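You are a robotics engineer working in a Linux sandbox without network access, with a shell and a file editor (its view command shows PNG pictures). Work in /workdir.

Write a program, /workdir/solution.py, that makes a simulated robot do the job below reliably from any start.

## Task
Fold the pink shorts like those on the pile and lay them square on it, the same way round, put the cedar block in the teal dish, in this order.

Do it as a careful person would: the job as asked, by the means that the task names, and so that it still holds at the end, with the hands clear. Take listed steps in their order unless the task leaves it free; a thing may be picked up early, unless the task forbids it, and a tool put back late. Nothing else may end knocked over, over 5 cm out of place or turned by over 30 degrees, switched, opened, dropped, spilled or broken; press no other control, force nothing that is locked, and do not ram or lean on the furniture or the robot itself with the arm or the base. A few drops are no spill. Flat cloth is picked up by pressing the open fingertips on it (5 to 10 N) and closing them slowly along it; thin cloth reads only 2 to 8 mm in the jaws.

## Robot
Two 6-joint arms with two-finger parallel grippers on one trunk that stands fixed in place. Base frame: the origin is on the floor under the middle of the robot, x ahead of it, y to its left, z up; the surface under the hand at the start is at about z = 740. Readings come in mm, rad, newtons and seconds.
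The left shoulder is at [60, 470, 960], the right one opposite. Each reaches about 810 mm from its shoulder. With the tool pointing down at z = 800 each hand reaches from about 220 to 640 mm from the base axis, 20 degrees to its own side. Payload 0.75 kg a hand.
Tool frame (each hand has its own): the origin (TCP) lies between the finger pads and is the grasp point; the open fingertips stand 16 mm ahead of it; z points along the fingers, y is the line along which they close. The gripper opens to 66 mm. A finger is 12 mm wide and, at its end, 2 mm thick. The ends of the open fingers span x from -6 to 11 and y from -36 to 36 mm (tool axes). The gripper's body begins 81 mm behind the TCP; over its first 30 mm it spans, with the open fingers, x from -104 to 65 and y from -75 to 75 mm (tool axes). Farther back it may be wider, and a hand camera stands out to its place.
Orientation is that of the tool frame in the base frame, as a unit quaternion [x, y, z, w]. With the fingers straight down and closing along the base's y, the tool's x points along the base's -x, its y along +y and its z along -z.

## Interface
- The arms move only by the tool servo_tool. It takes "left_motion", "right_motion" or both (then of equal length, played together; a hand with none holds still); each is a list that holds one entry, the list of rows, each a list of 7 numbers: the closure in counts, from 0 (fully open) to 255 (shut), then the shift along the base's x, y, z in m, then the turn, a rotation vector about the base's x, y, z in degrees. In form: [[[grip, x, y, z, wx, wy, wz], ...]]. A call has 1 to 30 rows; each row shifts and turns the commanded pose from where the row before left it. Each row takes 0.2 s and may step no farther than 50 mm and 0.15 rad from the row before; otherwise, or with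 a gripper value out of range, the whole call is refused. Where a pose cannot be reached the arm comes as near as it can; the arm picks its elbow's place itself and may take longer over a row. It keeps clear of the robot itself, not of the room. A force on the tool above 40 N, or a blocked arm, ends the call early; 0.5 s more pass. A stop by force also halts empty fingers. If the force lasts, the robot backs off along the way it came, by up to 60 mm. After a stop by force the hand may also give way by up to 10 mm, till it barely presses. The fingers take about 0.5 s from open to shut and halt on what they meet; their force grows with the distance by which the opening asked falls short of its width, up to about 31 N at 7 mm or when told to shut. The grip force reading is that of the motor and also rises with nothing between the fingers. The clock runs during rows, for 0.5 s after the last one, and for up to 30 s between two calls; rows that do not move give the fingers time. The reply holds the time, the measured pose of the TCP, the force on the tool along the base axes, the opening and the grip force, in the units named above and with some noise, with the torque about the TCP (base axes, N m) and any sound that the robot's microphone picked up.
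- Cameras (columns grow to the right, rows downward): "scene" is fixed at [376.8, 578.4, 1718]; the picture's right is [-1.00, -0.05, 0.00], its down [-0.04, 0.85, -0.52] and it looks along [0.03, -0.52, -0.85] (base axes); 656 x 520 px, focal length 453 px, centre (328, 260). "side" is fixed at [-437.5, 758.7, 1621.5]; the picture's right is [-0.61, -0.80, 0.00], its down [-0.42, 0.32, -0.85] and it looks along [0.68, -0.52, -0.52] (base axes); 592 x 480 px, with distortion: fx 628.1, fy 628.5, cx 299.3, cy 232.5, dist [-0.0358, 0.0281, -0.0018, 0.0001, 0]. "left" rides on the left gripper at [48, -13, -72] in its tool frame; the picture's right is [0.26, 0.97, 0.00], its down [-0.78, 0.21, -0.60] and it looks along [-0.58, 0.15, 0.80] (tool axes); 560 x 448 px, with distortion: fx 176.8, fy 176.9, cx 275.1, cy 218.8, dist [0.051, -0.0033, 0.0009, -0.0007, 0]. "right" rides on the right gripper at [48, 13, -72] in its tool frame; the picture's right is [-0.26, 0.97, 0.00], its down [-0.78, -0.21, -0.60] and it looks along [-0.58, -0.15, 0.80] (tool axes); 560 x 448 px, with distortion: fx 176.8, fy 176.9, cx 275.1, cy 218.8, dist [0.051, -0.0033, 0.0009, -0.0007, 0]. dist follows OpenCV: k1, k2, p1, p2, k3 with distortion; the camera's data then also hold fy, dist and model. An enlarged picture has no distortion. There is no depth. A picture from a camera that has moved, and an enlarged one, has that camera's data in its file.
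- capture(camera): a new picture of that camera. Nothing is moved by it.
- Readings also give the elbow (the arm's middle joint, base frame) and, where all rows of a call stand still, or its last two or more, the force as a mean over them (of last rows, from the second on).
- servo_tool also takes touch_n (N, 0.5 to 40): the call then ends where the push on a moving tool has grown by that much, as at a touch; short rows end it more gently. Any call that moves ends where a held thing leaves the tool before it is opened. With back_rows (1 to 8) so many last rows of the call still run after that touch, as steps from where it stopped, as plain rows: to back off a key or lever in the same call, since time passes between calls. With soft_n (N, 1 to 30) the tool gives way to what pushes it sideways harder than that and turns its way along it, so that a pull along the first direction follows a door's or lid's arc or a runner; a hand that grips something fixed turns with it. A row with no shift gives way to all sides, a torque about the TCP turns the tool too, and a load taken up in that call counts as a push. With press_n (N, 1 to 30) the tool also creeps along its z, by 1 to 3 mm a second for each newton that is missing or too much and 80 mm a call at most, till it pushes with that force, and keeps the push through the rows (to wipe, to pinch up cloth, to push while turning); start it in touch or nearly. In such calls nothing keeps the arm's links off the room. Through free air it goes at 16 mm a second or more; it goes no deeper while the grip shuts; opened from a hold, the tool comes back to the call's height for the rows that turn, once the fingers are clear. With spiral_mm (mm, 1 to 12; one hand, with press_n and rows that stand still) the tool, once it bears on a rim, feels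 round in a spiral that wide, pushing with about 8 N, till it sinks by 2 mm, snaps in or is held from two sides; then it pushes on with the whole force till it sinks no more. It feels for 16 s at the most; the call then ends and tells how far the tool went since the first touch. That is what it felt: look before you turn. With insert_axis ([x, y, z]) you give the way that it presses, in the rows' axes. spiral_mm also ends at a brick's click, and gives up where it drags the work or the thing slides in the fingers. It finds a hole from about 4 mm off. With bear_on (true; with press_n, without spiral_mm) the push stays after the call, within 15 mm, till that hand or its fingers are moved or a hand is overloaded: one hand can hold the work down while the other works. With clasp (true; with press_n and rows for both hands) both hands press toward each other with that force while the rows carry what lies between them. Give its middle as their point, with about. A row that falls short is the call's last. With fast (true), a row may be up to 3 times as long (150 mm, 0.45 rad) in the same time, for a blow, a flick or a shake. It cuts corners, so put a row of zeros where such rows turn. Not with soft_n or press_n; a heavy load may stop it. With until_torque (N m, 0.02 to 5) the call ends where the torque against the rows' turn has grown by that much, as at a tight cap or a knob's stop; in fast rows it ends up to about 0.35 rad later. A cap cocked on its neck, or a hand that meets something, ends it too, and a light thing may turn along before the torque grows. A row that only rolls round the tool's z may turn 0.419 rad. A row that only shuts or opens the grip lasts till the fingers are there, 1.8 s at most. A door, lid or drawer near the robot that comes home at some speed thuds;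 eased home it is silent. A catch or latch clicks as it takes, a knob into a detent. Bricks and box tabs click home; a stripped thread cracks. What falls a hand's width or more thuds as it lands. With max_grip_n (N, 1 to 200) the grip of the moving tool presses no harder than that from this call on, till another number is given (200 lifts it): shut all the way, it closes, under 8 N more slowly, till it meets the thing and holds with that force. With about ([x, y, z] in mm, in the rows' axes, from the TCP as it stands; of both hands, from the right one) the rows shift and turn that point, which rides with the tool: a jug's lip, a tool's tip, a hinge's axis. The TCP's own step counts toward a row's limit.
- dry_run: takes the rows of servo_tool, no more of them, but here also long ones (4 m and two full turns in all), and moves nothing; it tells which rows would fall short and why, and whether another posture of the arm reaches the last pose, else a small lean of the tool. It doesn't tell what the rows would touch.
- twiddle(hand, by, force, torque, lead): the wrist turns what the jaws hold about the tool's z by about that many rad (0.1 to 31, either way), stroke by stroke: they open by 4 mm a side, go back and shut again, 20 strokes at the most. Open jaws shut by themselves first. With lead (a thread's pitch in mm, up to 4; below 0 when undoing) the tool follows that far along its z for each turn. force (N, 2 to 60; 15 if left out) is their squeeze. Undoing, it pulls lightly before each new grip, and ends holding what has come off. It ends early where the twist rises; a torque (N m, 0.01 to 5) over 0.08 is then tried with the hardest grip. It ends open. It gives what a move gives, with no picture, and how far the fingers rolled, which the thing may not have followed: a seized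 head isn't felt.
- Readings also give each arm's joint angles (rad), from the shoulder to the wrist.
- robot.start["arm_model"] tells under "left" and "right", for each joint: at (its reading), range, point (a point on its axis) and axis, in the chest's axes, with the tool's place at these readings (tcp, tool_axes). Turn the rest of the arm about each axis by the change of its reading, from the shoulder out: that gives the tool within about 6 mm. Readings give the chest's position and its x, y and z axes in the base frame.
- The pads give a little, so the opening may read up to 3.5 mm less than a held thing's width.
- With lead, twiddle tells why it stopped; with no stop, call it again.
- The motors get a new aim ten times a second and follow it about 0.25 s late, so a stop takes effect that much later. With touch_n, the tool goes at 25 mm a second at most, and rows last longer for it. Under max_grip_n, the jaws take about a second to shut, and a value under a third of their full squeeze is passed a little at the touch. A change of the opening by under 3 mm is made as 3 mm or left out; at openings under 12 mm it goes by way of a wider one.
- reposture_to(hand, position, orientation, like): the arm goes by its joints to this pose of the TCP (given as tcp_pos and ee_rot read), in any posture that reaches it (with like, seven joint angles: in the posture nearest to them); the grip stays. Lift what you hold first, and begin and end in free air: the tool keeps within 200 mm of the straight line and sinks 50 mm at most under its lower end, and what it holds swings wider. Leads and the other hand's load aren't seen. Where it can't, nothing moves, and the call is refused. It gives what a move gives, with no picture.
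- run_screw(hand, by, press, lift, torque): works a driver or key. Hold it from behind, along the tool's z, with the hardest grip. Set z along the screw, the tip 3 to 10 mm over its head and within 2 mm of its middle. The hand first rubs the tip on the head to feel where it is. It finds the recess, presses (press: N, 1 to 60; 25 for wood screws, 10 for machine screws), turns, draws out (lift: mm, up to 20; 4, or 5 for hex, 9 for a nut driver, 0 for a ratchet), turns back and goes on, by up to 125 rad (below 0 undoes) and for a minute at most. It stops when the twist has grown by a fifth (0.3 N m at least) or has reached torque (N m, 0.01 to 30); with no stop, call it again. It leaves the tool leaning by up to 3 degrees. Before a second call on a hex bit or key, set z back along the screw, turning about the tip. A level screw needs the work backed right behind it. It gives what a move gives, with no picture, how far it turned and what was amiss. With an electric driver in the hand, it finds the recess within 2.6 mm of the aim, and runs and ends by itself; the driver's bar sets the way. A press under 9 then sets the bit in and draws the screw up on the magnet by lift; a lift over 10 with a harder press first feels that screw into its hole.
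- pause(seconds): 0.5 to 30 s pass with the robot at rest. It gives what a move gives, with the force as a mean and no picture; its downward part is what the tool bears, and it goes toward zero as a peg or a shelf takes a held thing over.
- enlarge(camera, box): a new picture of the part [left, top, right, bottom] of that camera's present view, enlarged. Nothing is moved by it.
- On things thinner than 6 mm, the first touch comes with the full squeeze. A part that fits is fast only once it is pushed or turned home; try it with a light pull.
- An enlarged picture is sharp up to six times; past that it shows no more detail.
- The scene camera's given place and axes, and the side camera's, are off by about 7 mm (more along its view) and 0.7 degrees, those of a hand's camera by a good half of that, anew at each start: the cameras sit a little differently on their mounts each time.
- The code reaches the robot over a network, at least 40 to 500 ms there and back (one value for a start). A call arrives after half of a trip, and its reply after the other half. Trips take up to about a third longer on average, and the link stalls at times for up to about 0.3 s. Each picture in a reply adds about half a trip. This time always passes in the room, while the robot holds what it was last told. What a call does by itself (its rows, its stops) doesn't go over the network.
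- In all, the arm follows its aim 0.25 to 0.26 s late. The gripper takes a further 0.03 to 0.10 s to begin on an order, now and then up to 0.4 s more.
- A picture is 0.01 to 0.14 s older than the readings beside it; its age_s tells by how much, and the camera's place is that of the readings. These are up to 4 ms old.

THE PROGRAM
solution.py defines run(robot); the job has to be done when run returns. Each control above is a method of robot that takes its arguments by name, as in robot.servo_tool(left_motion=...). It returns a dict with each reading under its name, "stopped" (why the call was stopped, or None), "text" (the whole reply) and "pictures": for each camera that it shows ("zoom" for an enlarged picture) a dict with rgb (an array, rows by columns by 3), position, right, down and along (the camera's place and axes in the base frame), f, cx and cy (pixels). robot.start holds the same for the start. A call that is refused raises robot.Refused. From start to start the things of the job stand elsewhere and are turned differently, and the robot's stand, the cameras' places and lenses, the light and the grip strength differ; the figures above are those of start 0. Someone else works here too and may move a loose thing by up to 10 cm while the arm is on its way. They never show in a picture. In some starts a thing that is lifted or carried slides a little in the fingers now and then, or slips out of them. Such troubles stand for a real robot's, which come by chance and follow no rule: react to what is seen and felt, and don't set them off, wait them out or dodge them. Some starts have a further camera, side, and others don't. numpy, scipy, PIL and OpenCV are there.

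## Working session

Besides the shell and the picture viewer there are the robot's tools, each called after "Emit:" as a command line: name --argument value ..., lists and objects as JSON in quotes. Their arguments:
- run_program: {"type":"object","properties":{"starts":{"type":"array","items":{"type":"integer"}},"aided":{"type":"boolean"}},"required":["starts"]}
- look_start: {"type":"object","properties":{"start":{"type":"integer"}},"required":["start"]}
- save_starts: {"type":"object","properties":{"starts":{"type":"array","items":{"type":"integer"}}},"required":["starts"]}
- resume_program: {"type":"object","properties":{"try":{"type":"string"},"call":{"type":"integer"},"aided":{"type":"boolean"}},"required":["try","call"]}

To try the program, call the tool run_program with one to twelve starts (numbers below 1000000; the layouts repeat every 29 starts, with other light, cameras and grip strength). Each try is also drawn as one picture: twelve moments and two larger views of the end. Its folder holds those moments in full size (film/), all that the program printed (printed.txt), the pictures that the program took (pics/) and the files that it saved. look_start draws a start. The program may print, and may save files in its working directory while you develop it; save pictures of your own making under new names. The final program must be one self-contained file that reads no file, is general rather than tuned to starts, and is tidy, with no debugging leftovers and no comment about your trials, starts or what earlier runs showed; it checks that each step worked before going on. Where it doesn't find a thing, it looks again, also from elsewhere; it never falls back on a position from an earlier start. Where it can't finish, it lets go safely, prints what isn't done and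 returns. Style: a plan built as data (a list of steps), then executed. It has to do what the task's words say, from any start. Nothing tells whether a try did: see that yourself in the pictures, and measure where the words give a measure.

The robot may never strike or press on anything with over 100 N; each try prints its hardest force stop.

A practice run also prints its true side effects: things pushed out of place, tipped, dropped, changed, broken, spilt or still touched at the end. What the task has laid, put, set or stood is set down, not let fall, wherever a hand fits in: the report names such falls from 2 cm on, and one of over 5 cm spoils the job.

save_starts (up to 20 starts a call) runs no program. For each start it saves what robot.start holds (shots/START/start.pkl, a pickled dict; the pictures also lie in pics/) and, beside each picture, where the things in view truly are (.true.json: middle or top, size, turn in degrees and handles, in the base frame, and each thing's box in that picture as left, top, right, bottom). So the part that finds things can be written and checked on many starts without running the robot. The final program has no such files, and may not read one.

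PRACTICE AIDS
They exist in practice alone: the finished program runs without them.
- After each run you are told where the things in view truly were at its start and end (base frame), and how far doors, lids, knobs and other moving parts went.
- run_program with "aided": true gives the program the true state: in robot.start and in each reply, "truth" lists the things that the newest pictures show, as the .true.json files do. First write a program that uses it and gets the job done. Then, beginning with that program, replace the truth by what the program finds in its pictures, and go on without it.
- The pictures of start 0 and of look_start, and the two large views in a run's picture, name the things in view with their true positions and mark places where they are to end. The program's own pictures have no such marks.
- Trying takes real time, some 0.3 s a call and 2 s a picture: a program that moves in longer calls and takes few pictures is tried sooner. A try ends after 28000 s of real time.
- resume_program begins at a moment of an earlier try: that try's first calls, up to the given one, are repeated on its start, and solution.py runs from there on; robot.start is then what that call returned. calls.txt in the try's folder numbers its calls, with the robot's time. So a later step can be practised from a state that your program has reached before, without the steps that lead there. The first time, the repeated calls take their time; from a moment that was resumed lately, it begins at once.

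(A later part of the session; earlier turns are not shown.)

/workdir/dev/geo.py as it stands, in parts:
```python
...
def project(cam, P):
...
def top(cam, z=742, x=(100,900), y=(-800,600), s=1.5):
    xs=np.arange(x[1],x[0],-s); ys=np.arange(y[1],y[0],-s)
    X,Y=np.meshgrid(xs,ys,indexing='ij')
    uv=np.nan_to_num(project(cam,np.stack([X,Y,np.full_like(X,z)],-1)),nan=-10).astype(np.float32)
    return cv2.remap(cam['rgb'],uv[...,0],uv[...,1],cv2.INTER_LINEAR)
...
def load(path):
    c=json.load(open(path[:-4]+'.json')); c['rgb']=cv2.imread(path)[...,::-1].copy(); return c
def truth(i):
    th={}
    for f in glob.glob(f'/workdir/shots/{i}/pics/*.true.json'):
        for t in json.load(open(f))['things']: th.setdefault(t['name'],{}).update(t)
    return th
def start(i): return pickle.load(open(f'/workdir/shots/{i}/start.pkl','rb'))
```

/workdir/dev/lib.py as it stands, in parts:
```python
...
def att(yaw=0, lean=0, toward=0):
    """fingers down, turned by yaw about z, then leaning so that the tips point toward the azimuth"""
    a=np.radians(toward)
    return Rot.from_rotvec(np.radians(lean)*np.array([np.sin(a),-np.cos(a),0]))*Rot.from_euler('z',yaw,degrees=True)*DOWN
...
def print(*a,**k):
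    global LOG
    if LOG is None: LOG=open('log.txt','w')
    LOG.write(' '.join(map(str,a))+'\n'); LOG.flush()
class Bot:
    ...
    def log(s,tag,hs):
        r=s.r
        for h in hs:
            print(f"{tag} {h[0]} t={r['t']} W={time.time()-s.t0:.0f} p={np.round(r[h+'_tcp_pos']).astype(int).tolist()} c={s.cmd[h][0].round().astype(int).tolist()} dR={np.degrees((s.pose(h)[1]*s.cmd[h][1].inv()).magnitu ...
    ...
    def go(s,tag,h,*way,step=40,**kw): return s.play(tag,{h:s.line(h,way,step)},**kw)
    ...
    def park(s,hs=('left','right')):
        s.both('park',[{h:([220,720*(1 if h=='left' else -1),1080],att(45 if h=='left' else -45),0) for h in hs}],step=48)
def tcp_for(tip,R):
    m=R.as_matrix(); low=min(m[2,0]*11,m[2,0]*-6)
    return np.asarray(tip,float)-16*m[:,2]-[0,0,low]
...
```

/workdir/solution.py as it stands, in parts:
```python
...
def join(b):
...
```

```bash
cd /workdir; cp solution.py dev/exp013.py; cat > dev/sum.py <<'E'
import sys,re
run=sys.argv[1]
for s in sys.argv[2:]:
    out=[]; L=open(f'/workdir/runs/{run}_start{s}/log.txt').read().split('\n'); prev=''
    for l in L:
        t=l.split()
        if not t: continue
        m=re.search(r' w=([\d.]+)',l)
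        if t[0] in('test','lift2','lift') or (t[0]=='shut' and m and float(m[1])<15): out.append(f"{t[0][0]}{t[0][-1] if t[0][-1].isdigit() else ''}{t[1]}{m[1]}")
        if 'out of reach' in l and (t[1]=='l')==('left hand out' in l): out.append('<'+t[0]+' '+t[1]+' '+l[l.index('can:')+5:][:52]+'>')
        if 'stopped in' in l and t[0]!='shut': out.append('<'+t[0]+' '+t[1]+' '+l[l.index('stopped in')+11:][:50]+'>')
        if t[0]=='shorts' and prev=='off' : out.append('\n   '+re.sub(r', ',',',l[l.index('[['):l.index(' pile')])+'\n  ')
        if t[0] in('RESULT','STOP'): out.append(l.replace(', ',','))
        prev=t[0] if t[0]!='fit' else prev
    print(s,' '.join(out))
E
python3 dev/sum.py 013 33 3 7 28 37 8 10 19 | cut -c1-330; for s in 33 3 7 28; do ls runs/013_start$s/pics | grep -c scene.png; done; python3 dev/mv.py scene 4 350 013_start33:-8,-6,-5,-2 013_start3:-8,-6,-5,-2 013_start7:-8,-6,-5,-2 013_start28:-8,-6,-5,-2
```

```text
33 sr8.3 sl5.1 tl4.8 tr6.9 ll4.6 lr6.9 
   [[201,-66,754],[192,-44,740],[617,96,742],[683,24,747]] [682,218,752] 773 0.51
   sl8.5 sr5.1 l2l6.9 l2r4.8 
   [[441,-372,773],[470,-347,782],[481,-279,773],[538,-307,781]] [540,-115,795] 815 0.31
   RESULT hems [150,-253,773] [183,-233,782] waist [204,-167,773] [256,-204,781] S [288,-15,795] {'top_z': 815.0}
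3 sr7.8 sl6.9 tr3.7 tl3.9 lr3.5 ll3.5 
   [[187,-72,746],[191,-56,741],[623,90,742],[668,4,749]] [678,199,757] 767 0.51
   sl6.4 sr7.1 l2r6.4 l2l6.2 
   [[417,-382,774],[443,-345,784],[454,-275,773],[488,-303,784]] [491,-108,790] 812 0.29
   RESULT hems [155,-263,774] [185,-230,784] waist [206,-162,773] [236,-195,784] S [266,-2,790] {'top_z': 812.0}
7 sr6.6 sl4.8 tl4.8 tr3.4 ll4.6 lr3.4 
   [[210,-80,765],[213,-63,741],[629,121,742],[688,22,749]] [689,216,756] 768 0.52
   sl6.2 sr7.7 l2l6.0 l2r7.1 
   [[427,-391,773],[452,-376,788],[476,-250,773],[501,-284,781]] [467,-97,790] 807 0.3
   RESULT hems [151,-275,773] [179,-266,788] waist [231,-148,773] [247,-187,781] S [256,3,790] {'top_z': 807.0}
28 sr6.6 sl9.0 tr3.1 tl5.9 lr3.1 ll5.9 
   [[202,-78,755],[212,-54,741],[678,51,741],[684,11,753]] [686,208,758] 764 0.52
   sl5.9 sr4.7 l2r4.3 l2l5.1 
   [[456,-380,773],[463,-356,787],[492,-261,773],[524,-314,783]] [515,-119,791] 808 0.32
   RESULT hems [166,-264,773] [178,-242,787] waist [224,-154,773] [246,-212,783] S [274,-19,791] {'top_z': 808.0}
37 sr7.8 sl8.6 sr3.1 sl2.2 tl2.2 tr3.1 ll2.2 lr3.0 
   [[272,-167,744],[146,-20,742],[568,32,743],[585,35,741]] [660,179,753] 789 0.56
   sl3.1 sr4.1 l2l3.1 l2r4.0 
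   [[291,-388,773],[364,-101,741],[460,-146,773],[497,-238,773]] [480,-216,781] 822 0.37
   RESULT hems [49,-252,773] [161,22,741] waist [250,-36,773] [274,-133,773] S [260,-108,781] {'top_z': 822.0}
8 sr4.3 sl8.6 tr4.3 tl3.5 lr4.3 ll3.5 
   [[185,-71,755],[181,-56,741],[650,40,741],[670,0,752]] [665,197,758] 775 0.53
   sl7.8 sr7.8 l2r3.5 l2l5.9 
   [[422,-372,775],[428,-187,773],[475,-230,773],[532,-295,784]] [506,-101,780] 811 0.32
   RESULT hems [139,-247,775] [174,-65,773] waist [214,-115,773] [260,-188,784] S [264,7,780] {'top_z': 811.0}
10 <join l row 11 (row 11: the arm would meet the robot's body;> <press l row 4 (row 4: joint 2 at its end (1 is at the should> sr2.1 sl7.2 tl6.6 tr1.8 sr3.0 tl6.6 tr3.0 sr8.4 tl6.6 tr7.2 ll0.0 <lift l row 12 (left hand): the held thing left the tool; > lr6.9 <lift r row 12 (left hand): the held thing left the tool; > STOP empty
19 <join l row 11 (row 11: the arm would meet the robot's body;> sr7.0 sl12.2 sr0.0 sl5.7 tl5.5 tr0.0 sr6.9 tl5.4 tr3.4 ll4.6 lr3.4 
   [[217,-69,761],[234,-61,741],[598,172,742],[689,42,750]] [681,235,765] 770 0.52
   sl0.0 sr4.5 STOP empty
15
15
15
15
```

View /workdir/dev/v.png

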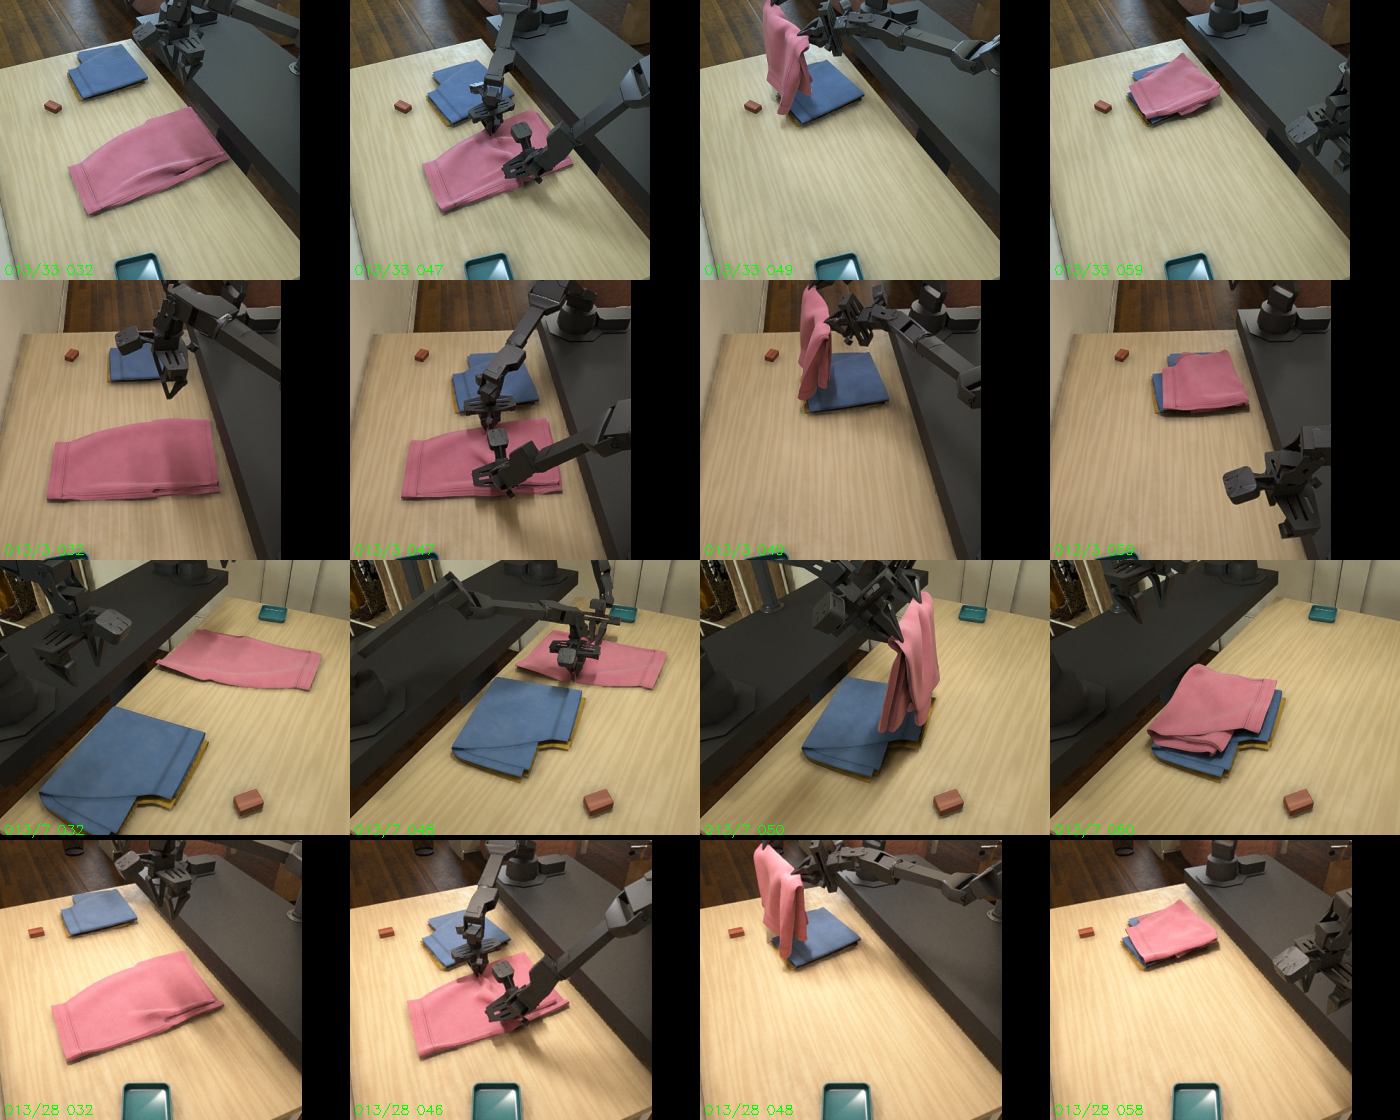

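```bash
cd /workdir; ls runs/013_start3/pics | grep -E "(left|right).png" | tr '\n' ' '; python3 - <<'E'
import sys,glob; sys.path.insert(0,'dev')
from geo import *
rows=[]
for s in (33,3,7,28):
    d=f'runs/013_start{s}/pics/'
    l=sorted(glob.glob(d+'*_left.png'))[2]; r=sorted(glob.glob(d+'*_right.png'))[-1]
    a=top(load(l),746,(140,740),(-160,290),1.3); b=top(load(r),780,(140,740),(-500,-50),1.3)
    rows.append(np.vstack([a,b[100:]]))
cv2.imwrite('dev/v.png',np.hstack(rows)[...,::-1])
E
```

```text
000_left.png 000_right.png 002_right.png 014_right.png 015_left.png 019_right.png 030_left.png 031_right.png 037_right.png 043_left.png 044_right.png 060_right.png 061_right.png 
```

View /workdir/dev/v.png

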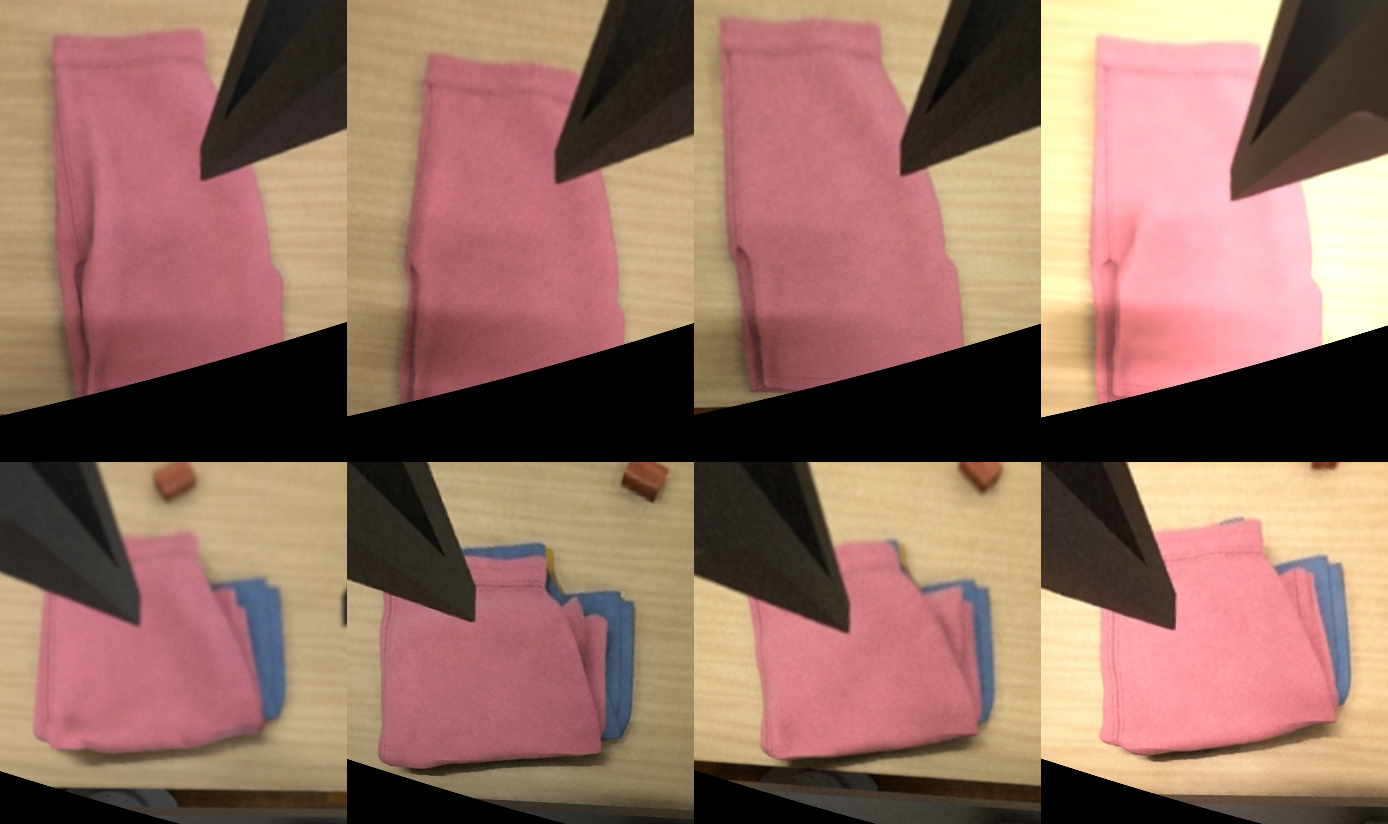

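```bash
cd /workdir; cat > solution.py <<'E'
import sys; sys.path.insert(0,'/workdir/dev')
from lib import *
L,Rr='left','right'
def run(robot):
    b=Bot(robot); T=b.truth['pink shorts']; xh=T['own_corners'][0][0]; yc=T['neck'][1]; rec=[]
    b.park(); r=robot.capture(camera='scene'); rec.append(('scene',r))
    for h,s in((L,1),(Rr,-1)):
        for x,y,yaw,lean,to in((300,120,0,0,0),(420,120,0,0,0),(420,120,-90,0,0),(420,120,-90,30,-90*s),(560,140,0,30,0),(300,250,0,16,180)):
            R=att(yaw,lean,to); y=y*s+(40 if h==L else 0)
            for z in (1000,860,775,733,800):
                if z==1000 and lean==0 and x>400: z=930
                p=tcp_for([x,y,z],R)
                b.go('m',h,(p,R),step=45); r=robot.capture(camera=h); rec.append((h,r))
            b.go('m',h,(p+[0,0,100],R),step=45)
        b.park([h])
    pickle.dump((b.truth,[(h,{k:v for k,v in r.items() if k not in('truth','text')}) for h,r in rec]),open('rec.pkl','wb'))
E
```

```text
(no output)
```

Emit:
run_program --starts '[3,7,28]' --aided true

```text
start 3: the program ran to its end; ended at 156 s after 136 calls; force stops 1, the hardest at 40 N; side effects: none; picture: runs/014_start3/film.png
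truly, at the start (base frame, mm): pink shorts middle [426.0, 90.0, 743.0], its own corners (two of the hem, then the upper outer ends) [[188.0, -227.0, 746.0], [188.0, 407.0, 746.0], [668.0, 289.0, 746.0], [667.0, -105.0, 750.0]], the middle of its top edge [668.0, 90.0, 743.0], 100% lying open; cedar block middle [638.0, -433.0, 751.0], turned -116.0 degrees; teal dish top [612.0, 424.0, 744.0], turned -82.0 degrees; folded blue shorts middle [359.0, -423.0, 764.0], turned -89.0 degrees; folded yellow shorts middle [365.0, -428.0, 748.0], turned -92.0 degrees; teal dish middle [612.0, 424.0, 751.0], turned -82.0 degrees
truly, at the end (base frame, mm): pink shorts middle [427.0, 89.0, 742.0], its own corners (two of the hem, then the upper outer ends) [[189.0, -228.0, 743.0], [191.0, 406.0, 743.0], [667.0, 287.0, 745.0], [666.0, -107.0, 749.0]], the middle of its top edge [668.0, 88.0, 742.0], 100% lying open; cedar block middle [638.0, -433.0, 751.0], turned -116.0 degrees; teal dish top [612.0, 424.0, 744.0], turned -82.0 degrees

start 7: the program ran to its end; ended at 126 s after 136 calls; force stops 0; side effects: none; picture: runs/014_start7/film.png
truly, at the start (base frame, mm): pink shorts middle [476.0, 40.0, 743.0], its own corners (two of the hem, then the upper outer ends) [[238.0, -277.0, 746.0], [238.0, 357.0, 746.0], [718.0, 239.0, 746.0], [717.0, -155.0, 750.0]], the middle of its top edge [718.0, 40.0, 743.0], 100% lying open; cedar block middle [646.0, -395.0, 751.0], turned -134.0 degrees; teal dish top [451.0, 439.0, 744.0], turned -82.0 degrees; teal dish middle [451.0, 439.0, 751.0], turned -82.0 degrees; folded blue shorts middle [367.0, -443.0, 764.0], turned -84.0 degrees; folded yellow shorts middle [373.0, -448.0, 748.0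], turned -87.0 degrees
truly, at the end (base frame, mm): pink shorts middle [477.0, 40.0, 742.0], its own corners (two of the hem, then the upper outer ends) [[240.0, -277.0, 743.0], [240.0, 358.0, 743.0], [718.0, 239.0, 745.0], [717.0, -156.0, 749.0]], the middle of its top edge [718.0, 40.0, 742.0], 100% lying open; cedar block middle [646.0, -395.0, 751.0], turned -134.0 degrees; teal dish top [451.0, 439.0, 744.0], turned -82.0 degrees; folded blue shorts middle [366.0, -444.0, 764.0], turned -84.0 degrees

start 28: the program ran to its end; ended at 103 s after 136 calls; force stops 0; side effects: none; picture: runs/014_start28/film.png
truly, at the start (base frame, mm): pink shorts middle [426.0, 40.0, 743.0], its own corners (two of the hem, then the upper outer ends) [[188.0, -277.0, 746.0], [188.0, 357.0, 746.0], [668.0, 239.0, 746.0], [667.0, -155.0, 750.0]], the middle of its top edge [668.0, 40.0, 743.0], 100% lying open; cedar block middle [655.0, -400.0, 751.0], turned 0.0 degrees; teal dish top [550.0, 409.0, 744.0], turned -112.0 degrees; folded blue shorts middle [406.0, -473.0, 764.0], turned -90.0 degrees; teal dish middle [550.0, 409.0, 751.0], turned -112.0 degrees
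truly, at the end (base frame, mm): pink shorts middle [427.0, 40.0, 742.0], its own corners (two of the hem, then the upper outer ends) [[190.0, -278.0, 742.0], [190.0, 357.0, 744.0], [668.0, 239.0, 745.0], [667.0, -156.0, 749.0]], the middle of its top edge [668.0, 40.0, 742.0], 100% lying open; cedar block middle [655.0, -400.0, 751.0], turned 0.0 degrees; teal dish top [550.0, 409.0, 744.0], turned -112.0 degrees; folded blue shorts middle [406.0, -473.0, 764.0], turned -90.0 degrees
```

```bash
cd /workdir; cat > dev/cal.py <<'E'
import sys; sys.path.insert(0,'/workdir/dev')
from geo import *
from scipy.optimize import least_squares
from scipy import ndimage as ni
from scipy.spatial.transform import Rotation as Rot
def magenta(rgb,s=1.0):
    a=cv2.GaussianBlur(rgb.astype(np.float32),(0,0),s)+12; l=np.log(a); return l[...,0]+l[...,2]-2*l[...,1],a
def moved(cam,x):
    c=dict(cam); Q=Rot.from_rotvec(np.radians(x[:3]))
    for k in('right','down','along'): c[k]=Q.apply(cam[k])
    c['position']=np.array(cam['position'])+x[3:]; return c
def outline(cam,xh,yc):
    im=top(cam,744,(xh-30,xh+510),(yc-350,yc+350),1); m,_=magenta(im); k=(m>0.2).astype(np.uint8)
    c=max(cv2.findContours(k,cv2.RETR_EXTERNAL,cv2.CHAIN_APPROX_NONE)[0],key=len)[:,0]
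    return np.c_[510-c[:,1],350-c[:,0]].astype(float),im
E
python3 - <<'E'
import sys; sys.path.insert(0,'dev')
from cal import *
ims=[]
for s in (3,7,28):
    T,rec=pickle.load(open(f'runs/014_start{s}/rec.pkl','rb')); t=T['pink shorts']; xh,yc=t['own_corners'][0][0],t['neck'][1]
    o,im=outline(rec[0][1]['pictures']['scene'],xh,yc); ims.append(im[::2,::2]); print(o.min(0),o.max(0))
    if s==7: print(cv2.approxPolyDP(o.astype(np.float32),2.5,True)[:,0].astype(int).tolist())
cv2.imwrite('dev/v.png',np.vstack([np.hstack(ims)])[...,::-1])
print({k:v for k,v in rec[1][1]['pictures']['left'].items() if k!='rgb'})
E
```

```text
[  -5. -297.] [476. 326.]
[   0. -321.] [486. 316.]
[[482, 201], [443, 199], [404, 222], [339, 252], [260, 275], [198, 281], [174, 296], [8, 316], [3, 314], [6, 269], [5, 42], [8, 33], [167, 15], [184, 9], [195, -2], [194, -9], [187, -16], [165, -24], [9, -40], [6, -43], [5, -259], [0, -300], [6, -319], [58, -319], [179, -307], [196, -290], [221, -289], [272, -279], [321, -263], [403, -226], [448, -199], [484, -193], [486, 176]]
[   4. -300.] [487. 323.]
{'position': array([ 249.7,  148. , 1089.9]), 'right': array([-0.256 ,  0.9666, -0.0053]), 'down': array([0.7739, 0.2082, 0.5981]), 'along': array([ 0.5793,  0.149 , -0.8014]), 'f': 176.8, 'cx': 275.1, 'cy': 218.8, 'fy': 176.9, 'dist': array([ 0.051 , -0.0033,  0.0009, -0.0007,  0.    ]), 'model': 'radial', 'age_s': 0.041}
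```

View /workdir/dev/v.png

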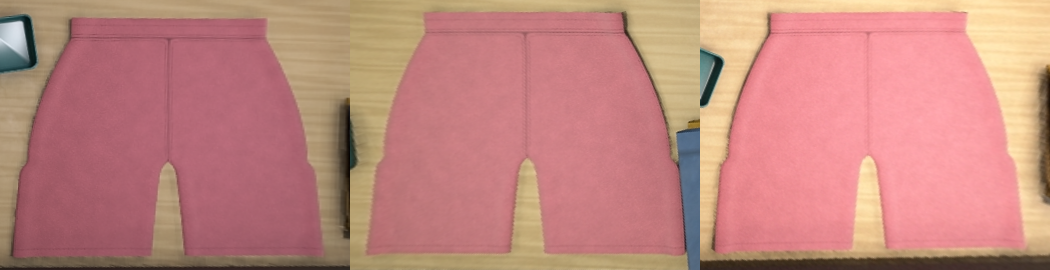

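```bash
cd /workdir; cat >> dev/cal.py <<'E'
HALF=np.array([(192,0),(187,9),(176,16),(160,20),(0,36),(0,317),(172,301),(192,286),(220,285),(262,277),(325,258),(398,224),(441,199),(480,197),(480,0)],float)
def template(xh,yc,step=4):
    P=np.vstack([HALF,HALF[-2::-1]*[1,-1]]); out=[]; nor=[]
    for a,b in zip(P[:-1],P[1:]):
        n=max(1,int(np.linalg.norm(b-a)/step)); d=(b-a)/np.linalg.norm(b-a)
        for i in range(n): out.append(a+(b-a)*(i+.5)/n); nor.append([-d[1],d[0]])
    out=np.array(out); return np.c_[out+[xh,yc],np.full(len(out),744.)],np.c_[nor,np.zeros(len(out))]
def fitcam(cam,xh,yc,x0=None):
    m,a=magenta(cam['rgb']); P,N=template(xh,yc); bright=a.sum(2)
    dark=ni.binary_dilation(bright<0.4*np.percentile(bright,70),iterations=3)
    x=np.zeros(6) if x0 is None else x0.copy()
    for w in (30,20,12,6,4,4):
        c=moved(cam,x); p=project(c,P); q=project(c,P+N); t=project(c,P+np.c_[-N[:,1],N[:,0],N[:,2]])-p
        n=np.c_[t[:,1],-t[:,0]]; n*=np.sign(((q-p)*n).sum(1))[:,None]; n/=np.linalg.norm(n,axis=1)[:,None]
        s=np.arange(-w,w+.1,.5); S=np.nan_to_num(p[:,None]+s[None,:,None]*n[:,None],nan=-99)
        v=ni.map_coordinates(m,[S[...,1],S[...,0]],order=1,cval=np.nan); dk=ni.map_coordinates(dark.astype(float),[S[...,1],S[...,0]],order=0,cval=1)
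        g=v[:,:-4]-v[:,4:]; g[(dk[:,:-4]+dk[:,4:])>0]=0; g=np.nan_to_num(g); i=g.argmax(1); ok=g.max(1)>0.18
        E=p+s[i+2][:,None]*n
        f=lambda x:np.r_[np.nan_to_num(((project(moved(cam,x),P[ok])-E[ok])*n[ok]).sum(1)),x[3:]/12,x[:3]/10]
        r=least_squares(f,x,loss='cauchy',f_scale=max(w/6,.7)); x=r.x
    return x,ok.sum(),np.median(abs(r.fun))
E
python3 - <<'E'
import sys; sys.path.insert(0,'dev')
from cal import *
np.set_printoptions(precision=1,suppress=True,linewidth=200)
for s in (3,7,28):
    T,rec=pickle.load(open(f'runs/014_start{s}/rec.pkl','rb')); t=T['pink shorts']; xh,yc=t['own_corners'][0][0],t['neck'][1]
    print('start',s,'scene',fitcam(rec[0][1]['pictures']['scene'],xh,yc)); x=None; res=[]
    for i,(h,r) in enumerate(rec[1:]):
        c=r['pictures'][h]; R=Rot.from_quat(r[h+'_ee_rot']); k=i%5
        x,n,e=fitcam(c,xh,yc,None if k==0 else x)
        tip=np.array(r[h+'_tcp_pos'])+R.apply([0,0,16]); arm=tip-c['position']; dt=x[3:]+Rot.from_rotvec(np.radians(x[:3])).apply(arm)-arm
        res.append((h,r,x,n,e))
        if k in((0,2,3) if s==7 else (0,3)) and (s==7 or i//5%6 in(0,2,4)): print(h[0],i//5%6,int(tip[2]),'rot',x[:3],'tool',R.inv().apply(x[:3]),'tip',dt.round(),n,round(e,2),'Fz',int(r[h+'_contact_force'][2]))
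    pickle.dump(res,open(f'dev/cal{s}.pkl','wb'))
E
```

```text
start 3 scene (array([-0.9,  0.2,  0. ,  7. ,  5.5, -0.6]), np.int64(582), np.float64(0.00965632382660854))Traceback (most recent call last):
  File "<stdin>", line 8, in <module>
KeyError: 'left_ee_rot'
```

```bash
cd /workdir; cat > dev/calrun.py <<'E'
import sys; sys.path.insert(0,'dev')
from cal import *
np.set_printoptions(precision=1,suppress=True,linewidth=200)
ax=lambda c:np.c_[c['right'],c['down'],c['along']]
for s in (3,7,28):
    T,rec=pickle.load(open(f'runs/014_start{s}/rec.pkl','rb')); t=T['pink shorts']; xh,yc=t['own_corners'][0][0],t['neck'][1]; st=start(s)
    mount={h:Rot.from_quat(st[h+'_ee_rot']).inv()*Rot.from_matrix(ax(st['pictures'][h])) for h in('left','right')}
    print('start',s); x=None; res=[]
    for i,(h,r) in enumerate(rec[1:]):
        c=r['pictures'][h]; R=Rot.from_matrix(ax(c))*mount[h].inv(); k=i%5
        x,n,e=fitcam(c,xh,yc,None if k==0 else x)
        arm=R.apply([-48,13 if h=='left' else -13,88]); tip=c['position']+arm; dt=x[3:]+Rot.from_rotvec(np.radians(x[:3])).apply(arm)-arm
        res.append((h,r,x,n,e))
        if k in((0,2,3) if s==7 else (0,3)) and (s==7 or i//5%6 in(0,2,4)): print(h[0],i//5%6,int(tip[2]),'rot',x[:3],'tool',R.inv().apply(x[:3]),'tip',dt.round().astype(int),n)
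    pickle.dump(res,open(f'dev/cal{s}.pkl','wb'))
E
python3 dev/calrun.py
```

```text
start 3
l 0 1001 rot [-0.5 -1.8  4.8] tool [ 0.5 -1.8 -4.8] tip [ 1 -2  5] 364
l 0 742 rot [-1.5 -0.2  4.2] tool [ 1.4 -0.2 -4.2] tip [ 6 -3  9] 148
l 2 917 rot [-0.9 -1.1  4.6] tool [-1.1 -1.1 -4.6] tip [ 9 -3  4] 291
l 2 742 rot [-0.4 -1.1  4.5] tool [-1.1 -0.5 -4.5] tip [ 5 -5  6] 131
l 4 1003 rot [-3.3 -0.9  3.1] tool [ 1.3 -0.9 -4.3] tip [ 8  6 -1] 131
l 4 746 rot [-4.1  0.3  2.8] tool [ 2.1  0.3 -4.5] tip [1 2 6] 53
r 0 1001 rot [ 0.8 -0.6  2.8] tool [-0.8 -0.6 -2.8] tip [ 7 -4 -4] 274
r 0 742 rot [-0.4  5.1 -4.1] tool [0.4 5.  4.2] tip [-22  55  38] 136
r 2 918 rot [ 1.  -0.1  3. ] tool [-0.2  1.  -3. ] tip [  0  -7 -10] 158
r 2 743 rot [-4.8  0.3  0.2] tool [ 0.3 -4.8 -0.3] tip [ -5 -18 -19] 57
r 4 999 rot [-1.7 -0.4  3.3] tool [-0.2 -0.5 -3.7] tip [ 9  0 -1] 109
r 4 745 rot [12.8 20.5 -2.1] tool [-9.9 20.5  8.4] tip [24 14  5] 54
start 7
l 0 999 rot [-3.2  1.3 -0.1] tool [3.2 1.3 0.1] tip [-7 -6  4] 415
l 0 780 rot [-4.2  1.7  1.5] tool [ 4.2  1.7 -1.5] tip [-3 -2  8] 237
l 0 742 rot [-3.6  1.3  1.6] tool [ 3.6  1.3 -1.7] tip [-3 -3  6] 197
l 1 927 rot [-3.6  1.6  0.8] tool [ 3.6  1.6 -0.8] tip [ 3 -3  4] 230
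l 1 779 rot [-3.7  1.2  1. ] tool [ 3.7  1.1 -1.1] tip [ 0 -3  5] 132
l 1 742 rot [-3.9  1.2  0.9] tool [ 3.9  1.2 -1. ] tip [-1 -1  6] 119
l 2 917 rot [-3.1  1.2  0.1] tool [ 1.2 -3.1  0. ] tip [ 1 -3  5] 325
l 2 779 rot [-2.5  1.1  0.8] tool [ 1.1 -2.5 -0.7] tip [ 5 -6  4] 182
l 2 742 rot [ 0.   2.8 -3. ] tool [2.8 0.1 3. ] tip [13 29 31] 122
l 3 999 rot [-3.1  0.4  0.3] tool [ 0.2 -3.2 -0.4] tip [9 1 8] 358
l 3 785 rot [-1.5 -0.2  0.3] tool [-0.3 -1.5 -0.1] tip [16 -2  5] 138
l 3 744 rot [-1.   0.   1.5] tool [-0.8 -1.  -1.3] tip [15  2  6] 94
l 4 1001 rot [-2.2  2.3 -0.2] tool [ 2.   2.3 -0.9] tip [ 3 -6  6] 166
l 4 784 rot [-2.5  1.2 -0. ] tool [ 2.2  1.1 -1.3] tip [ 5  2 -1] 87
l 4 747 rot [-4.6  3.2  0.3] tool [ 3.8  3.1 -2.7] tip [29 11 -3] 58
l 5 1003 rot [-4.5  0.5  0.7] tool [4.6 0.6 0.6] tip [-6 -1  5] 342
l 5 781 rot [-2.2 -0.6  1.8] tool [ 2.6 -0.6 -1.2] tip [-4 -8  4] 162
l 5 744 rot [-6.1  1.6  3.6] tool [ 6.9  1.7 -1.9] tip [ 1 -9 10] 109
r 0 1000 rot [ 0.8 -0.2  4.3] tool [-0.8 -0.2 -4.3] tip [-3  5  9] 412
r 0 782 rot [1.6 0.  3.9] tool [-1.6  0.1 -3.9] tip [-2  2  8] 254
r 0 743 rot [ 1.  -0.1  3.9] tool [-1.1 -0.  -3.9] tip [-3  4  9] 187
r 1 930 rot [1.4 0.4 3.6] tool [-1.4  0.4 -3.6] tip [3 3 7] 215
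r 1 782 rot [1.2 0.1 3.9] tool [-1.3  0.1 -3.9] tip [0 3 8] 131
r 1 743 rot [0.7 2.6 0.6] tool [-0.6  2.6 -0.6] tip [ 1 22 21] 102
r 2 919 rot [1.1 0.6 3.7] tool [ 0.4  1.  -3.7] tip [10  0  6] 172
r 2 781 rot [ 1.1 -0.3  3.4] tool [-0.3  1.1 -3.4] tip [ 7 -2  7] 81
r 2 743 rot [ 0.3 -1.   4.3] tool [-1.1  0.4 -4.3] tip [5 1 8] 67
r 3 995 rot [ 1.2 -2.   3.2] tool [-0.3  1.2 -3.7] tip [ 9 -6  8] 321
r 3 782 rot [ 0.2 -2.9  2.6] tool [-1.2  0.3 -3.7] tip [ 7 -3  9] 123
r 3 745 rot [-1.  -2.7  3.6] tool [-0.6 -1.  -4.5] tip [ 5 -4  7] 22
r 4 1000 rot [-2.2  2.   3.3] tool [ 0.3  2.  -4. ] tip [ 2 12 16] 162
r 4 784 rot [ 4.7 10.1 -0.7] tool [-3.8 10.1  3.1] tip [39  4  7] 70
r 4 747 rot [5.9 8.7 0.3] tool [-5.2  8.6  2.9] tip [51  2  3] 55
r 5 1002 rot [ 3.  -0.4  3.6] tool [-1.8 -0.4 -4.3] tip [-2  0  5] 321
r 5 783 rot [4.  0.7 2.9] tool [-3.1  0.8 -3.9] tip [ 1  5 13] 141
r 5 745 rot [6.7 5.5 1.5] tool [-6.   5.5 -3.2] tip [ 8  7 19] 95
start 28
l 0 1002 rot [-0.6 -0.1  2.2] tool [ 0.6 -0.1 -2.2] tip [ 4 -2  2] 345
l 0 742 rot [-0.5 -1.   0.6] tool [ 0.5 -1.  -0.6] tip [1 0 1] 2
l 2 916 rot [-1.1  1.5  1.9] tool [ 1.5 -1.2 -1.8] tip [ 3 -3  3] 185
l 2 742 rot [-0.4  1.8  0.2] tool [ 1.8 -0.4 -0.3] tip [ 7 -4  5] 93
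l 4 1002 rot [-2.4  1.7  1.5] tool [ 1.3  1.7 -2.4] tip [19  3 -4] 123
l 4 747 rot [-4.9  2.9  2.1] tool [ 3.2  2.8 -4.3] tip [40 16 -5] 25
r 0 1000 rot [ 3.1  1.7 -0.1] tool [-3.1  1.7  0.1] tip [ 3  0 -4] 359
r 0 741 rot [  1.    6.4 -12.2] tool [-0.9  6.3 12.3] tip [15 67 27] 110
r 2 918 rot [ 2.6  1.1 -0. ] tool [ 1.1  2.6 -0.1] tip [ 0 -3 -5] 176
r 2 740 rot [ 3.2  1.9 -3.3] tool [2.  3.1 3.2] tip [ -5 -26 -12] 63
r 4 1001 rot [2.2 0.8 0.6] tool [-2.2  0.8  0.5] tip [ 6  0 -3] 129
r 4 747 rot [11.5 12.  -4.9] tool [-7.5 11.8 10.2] tip [ 57  -7 -17] 41
```

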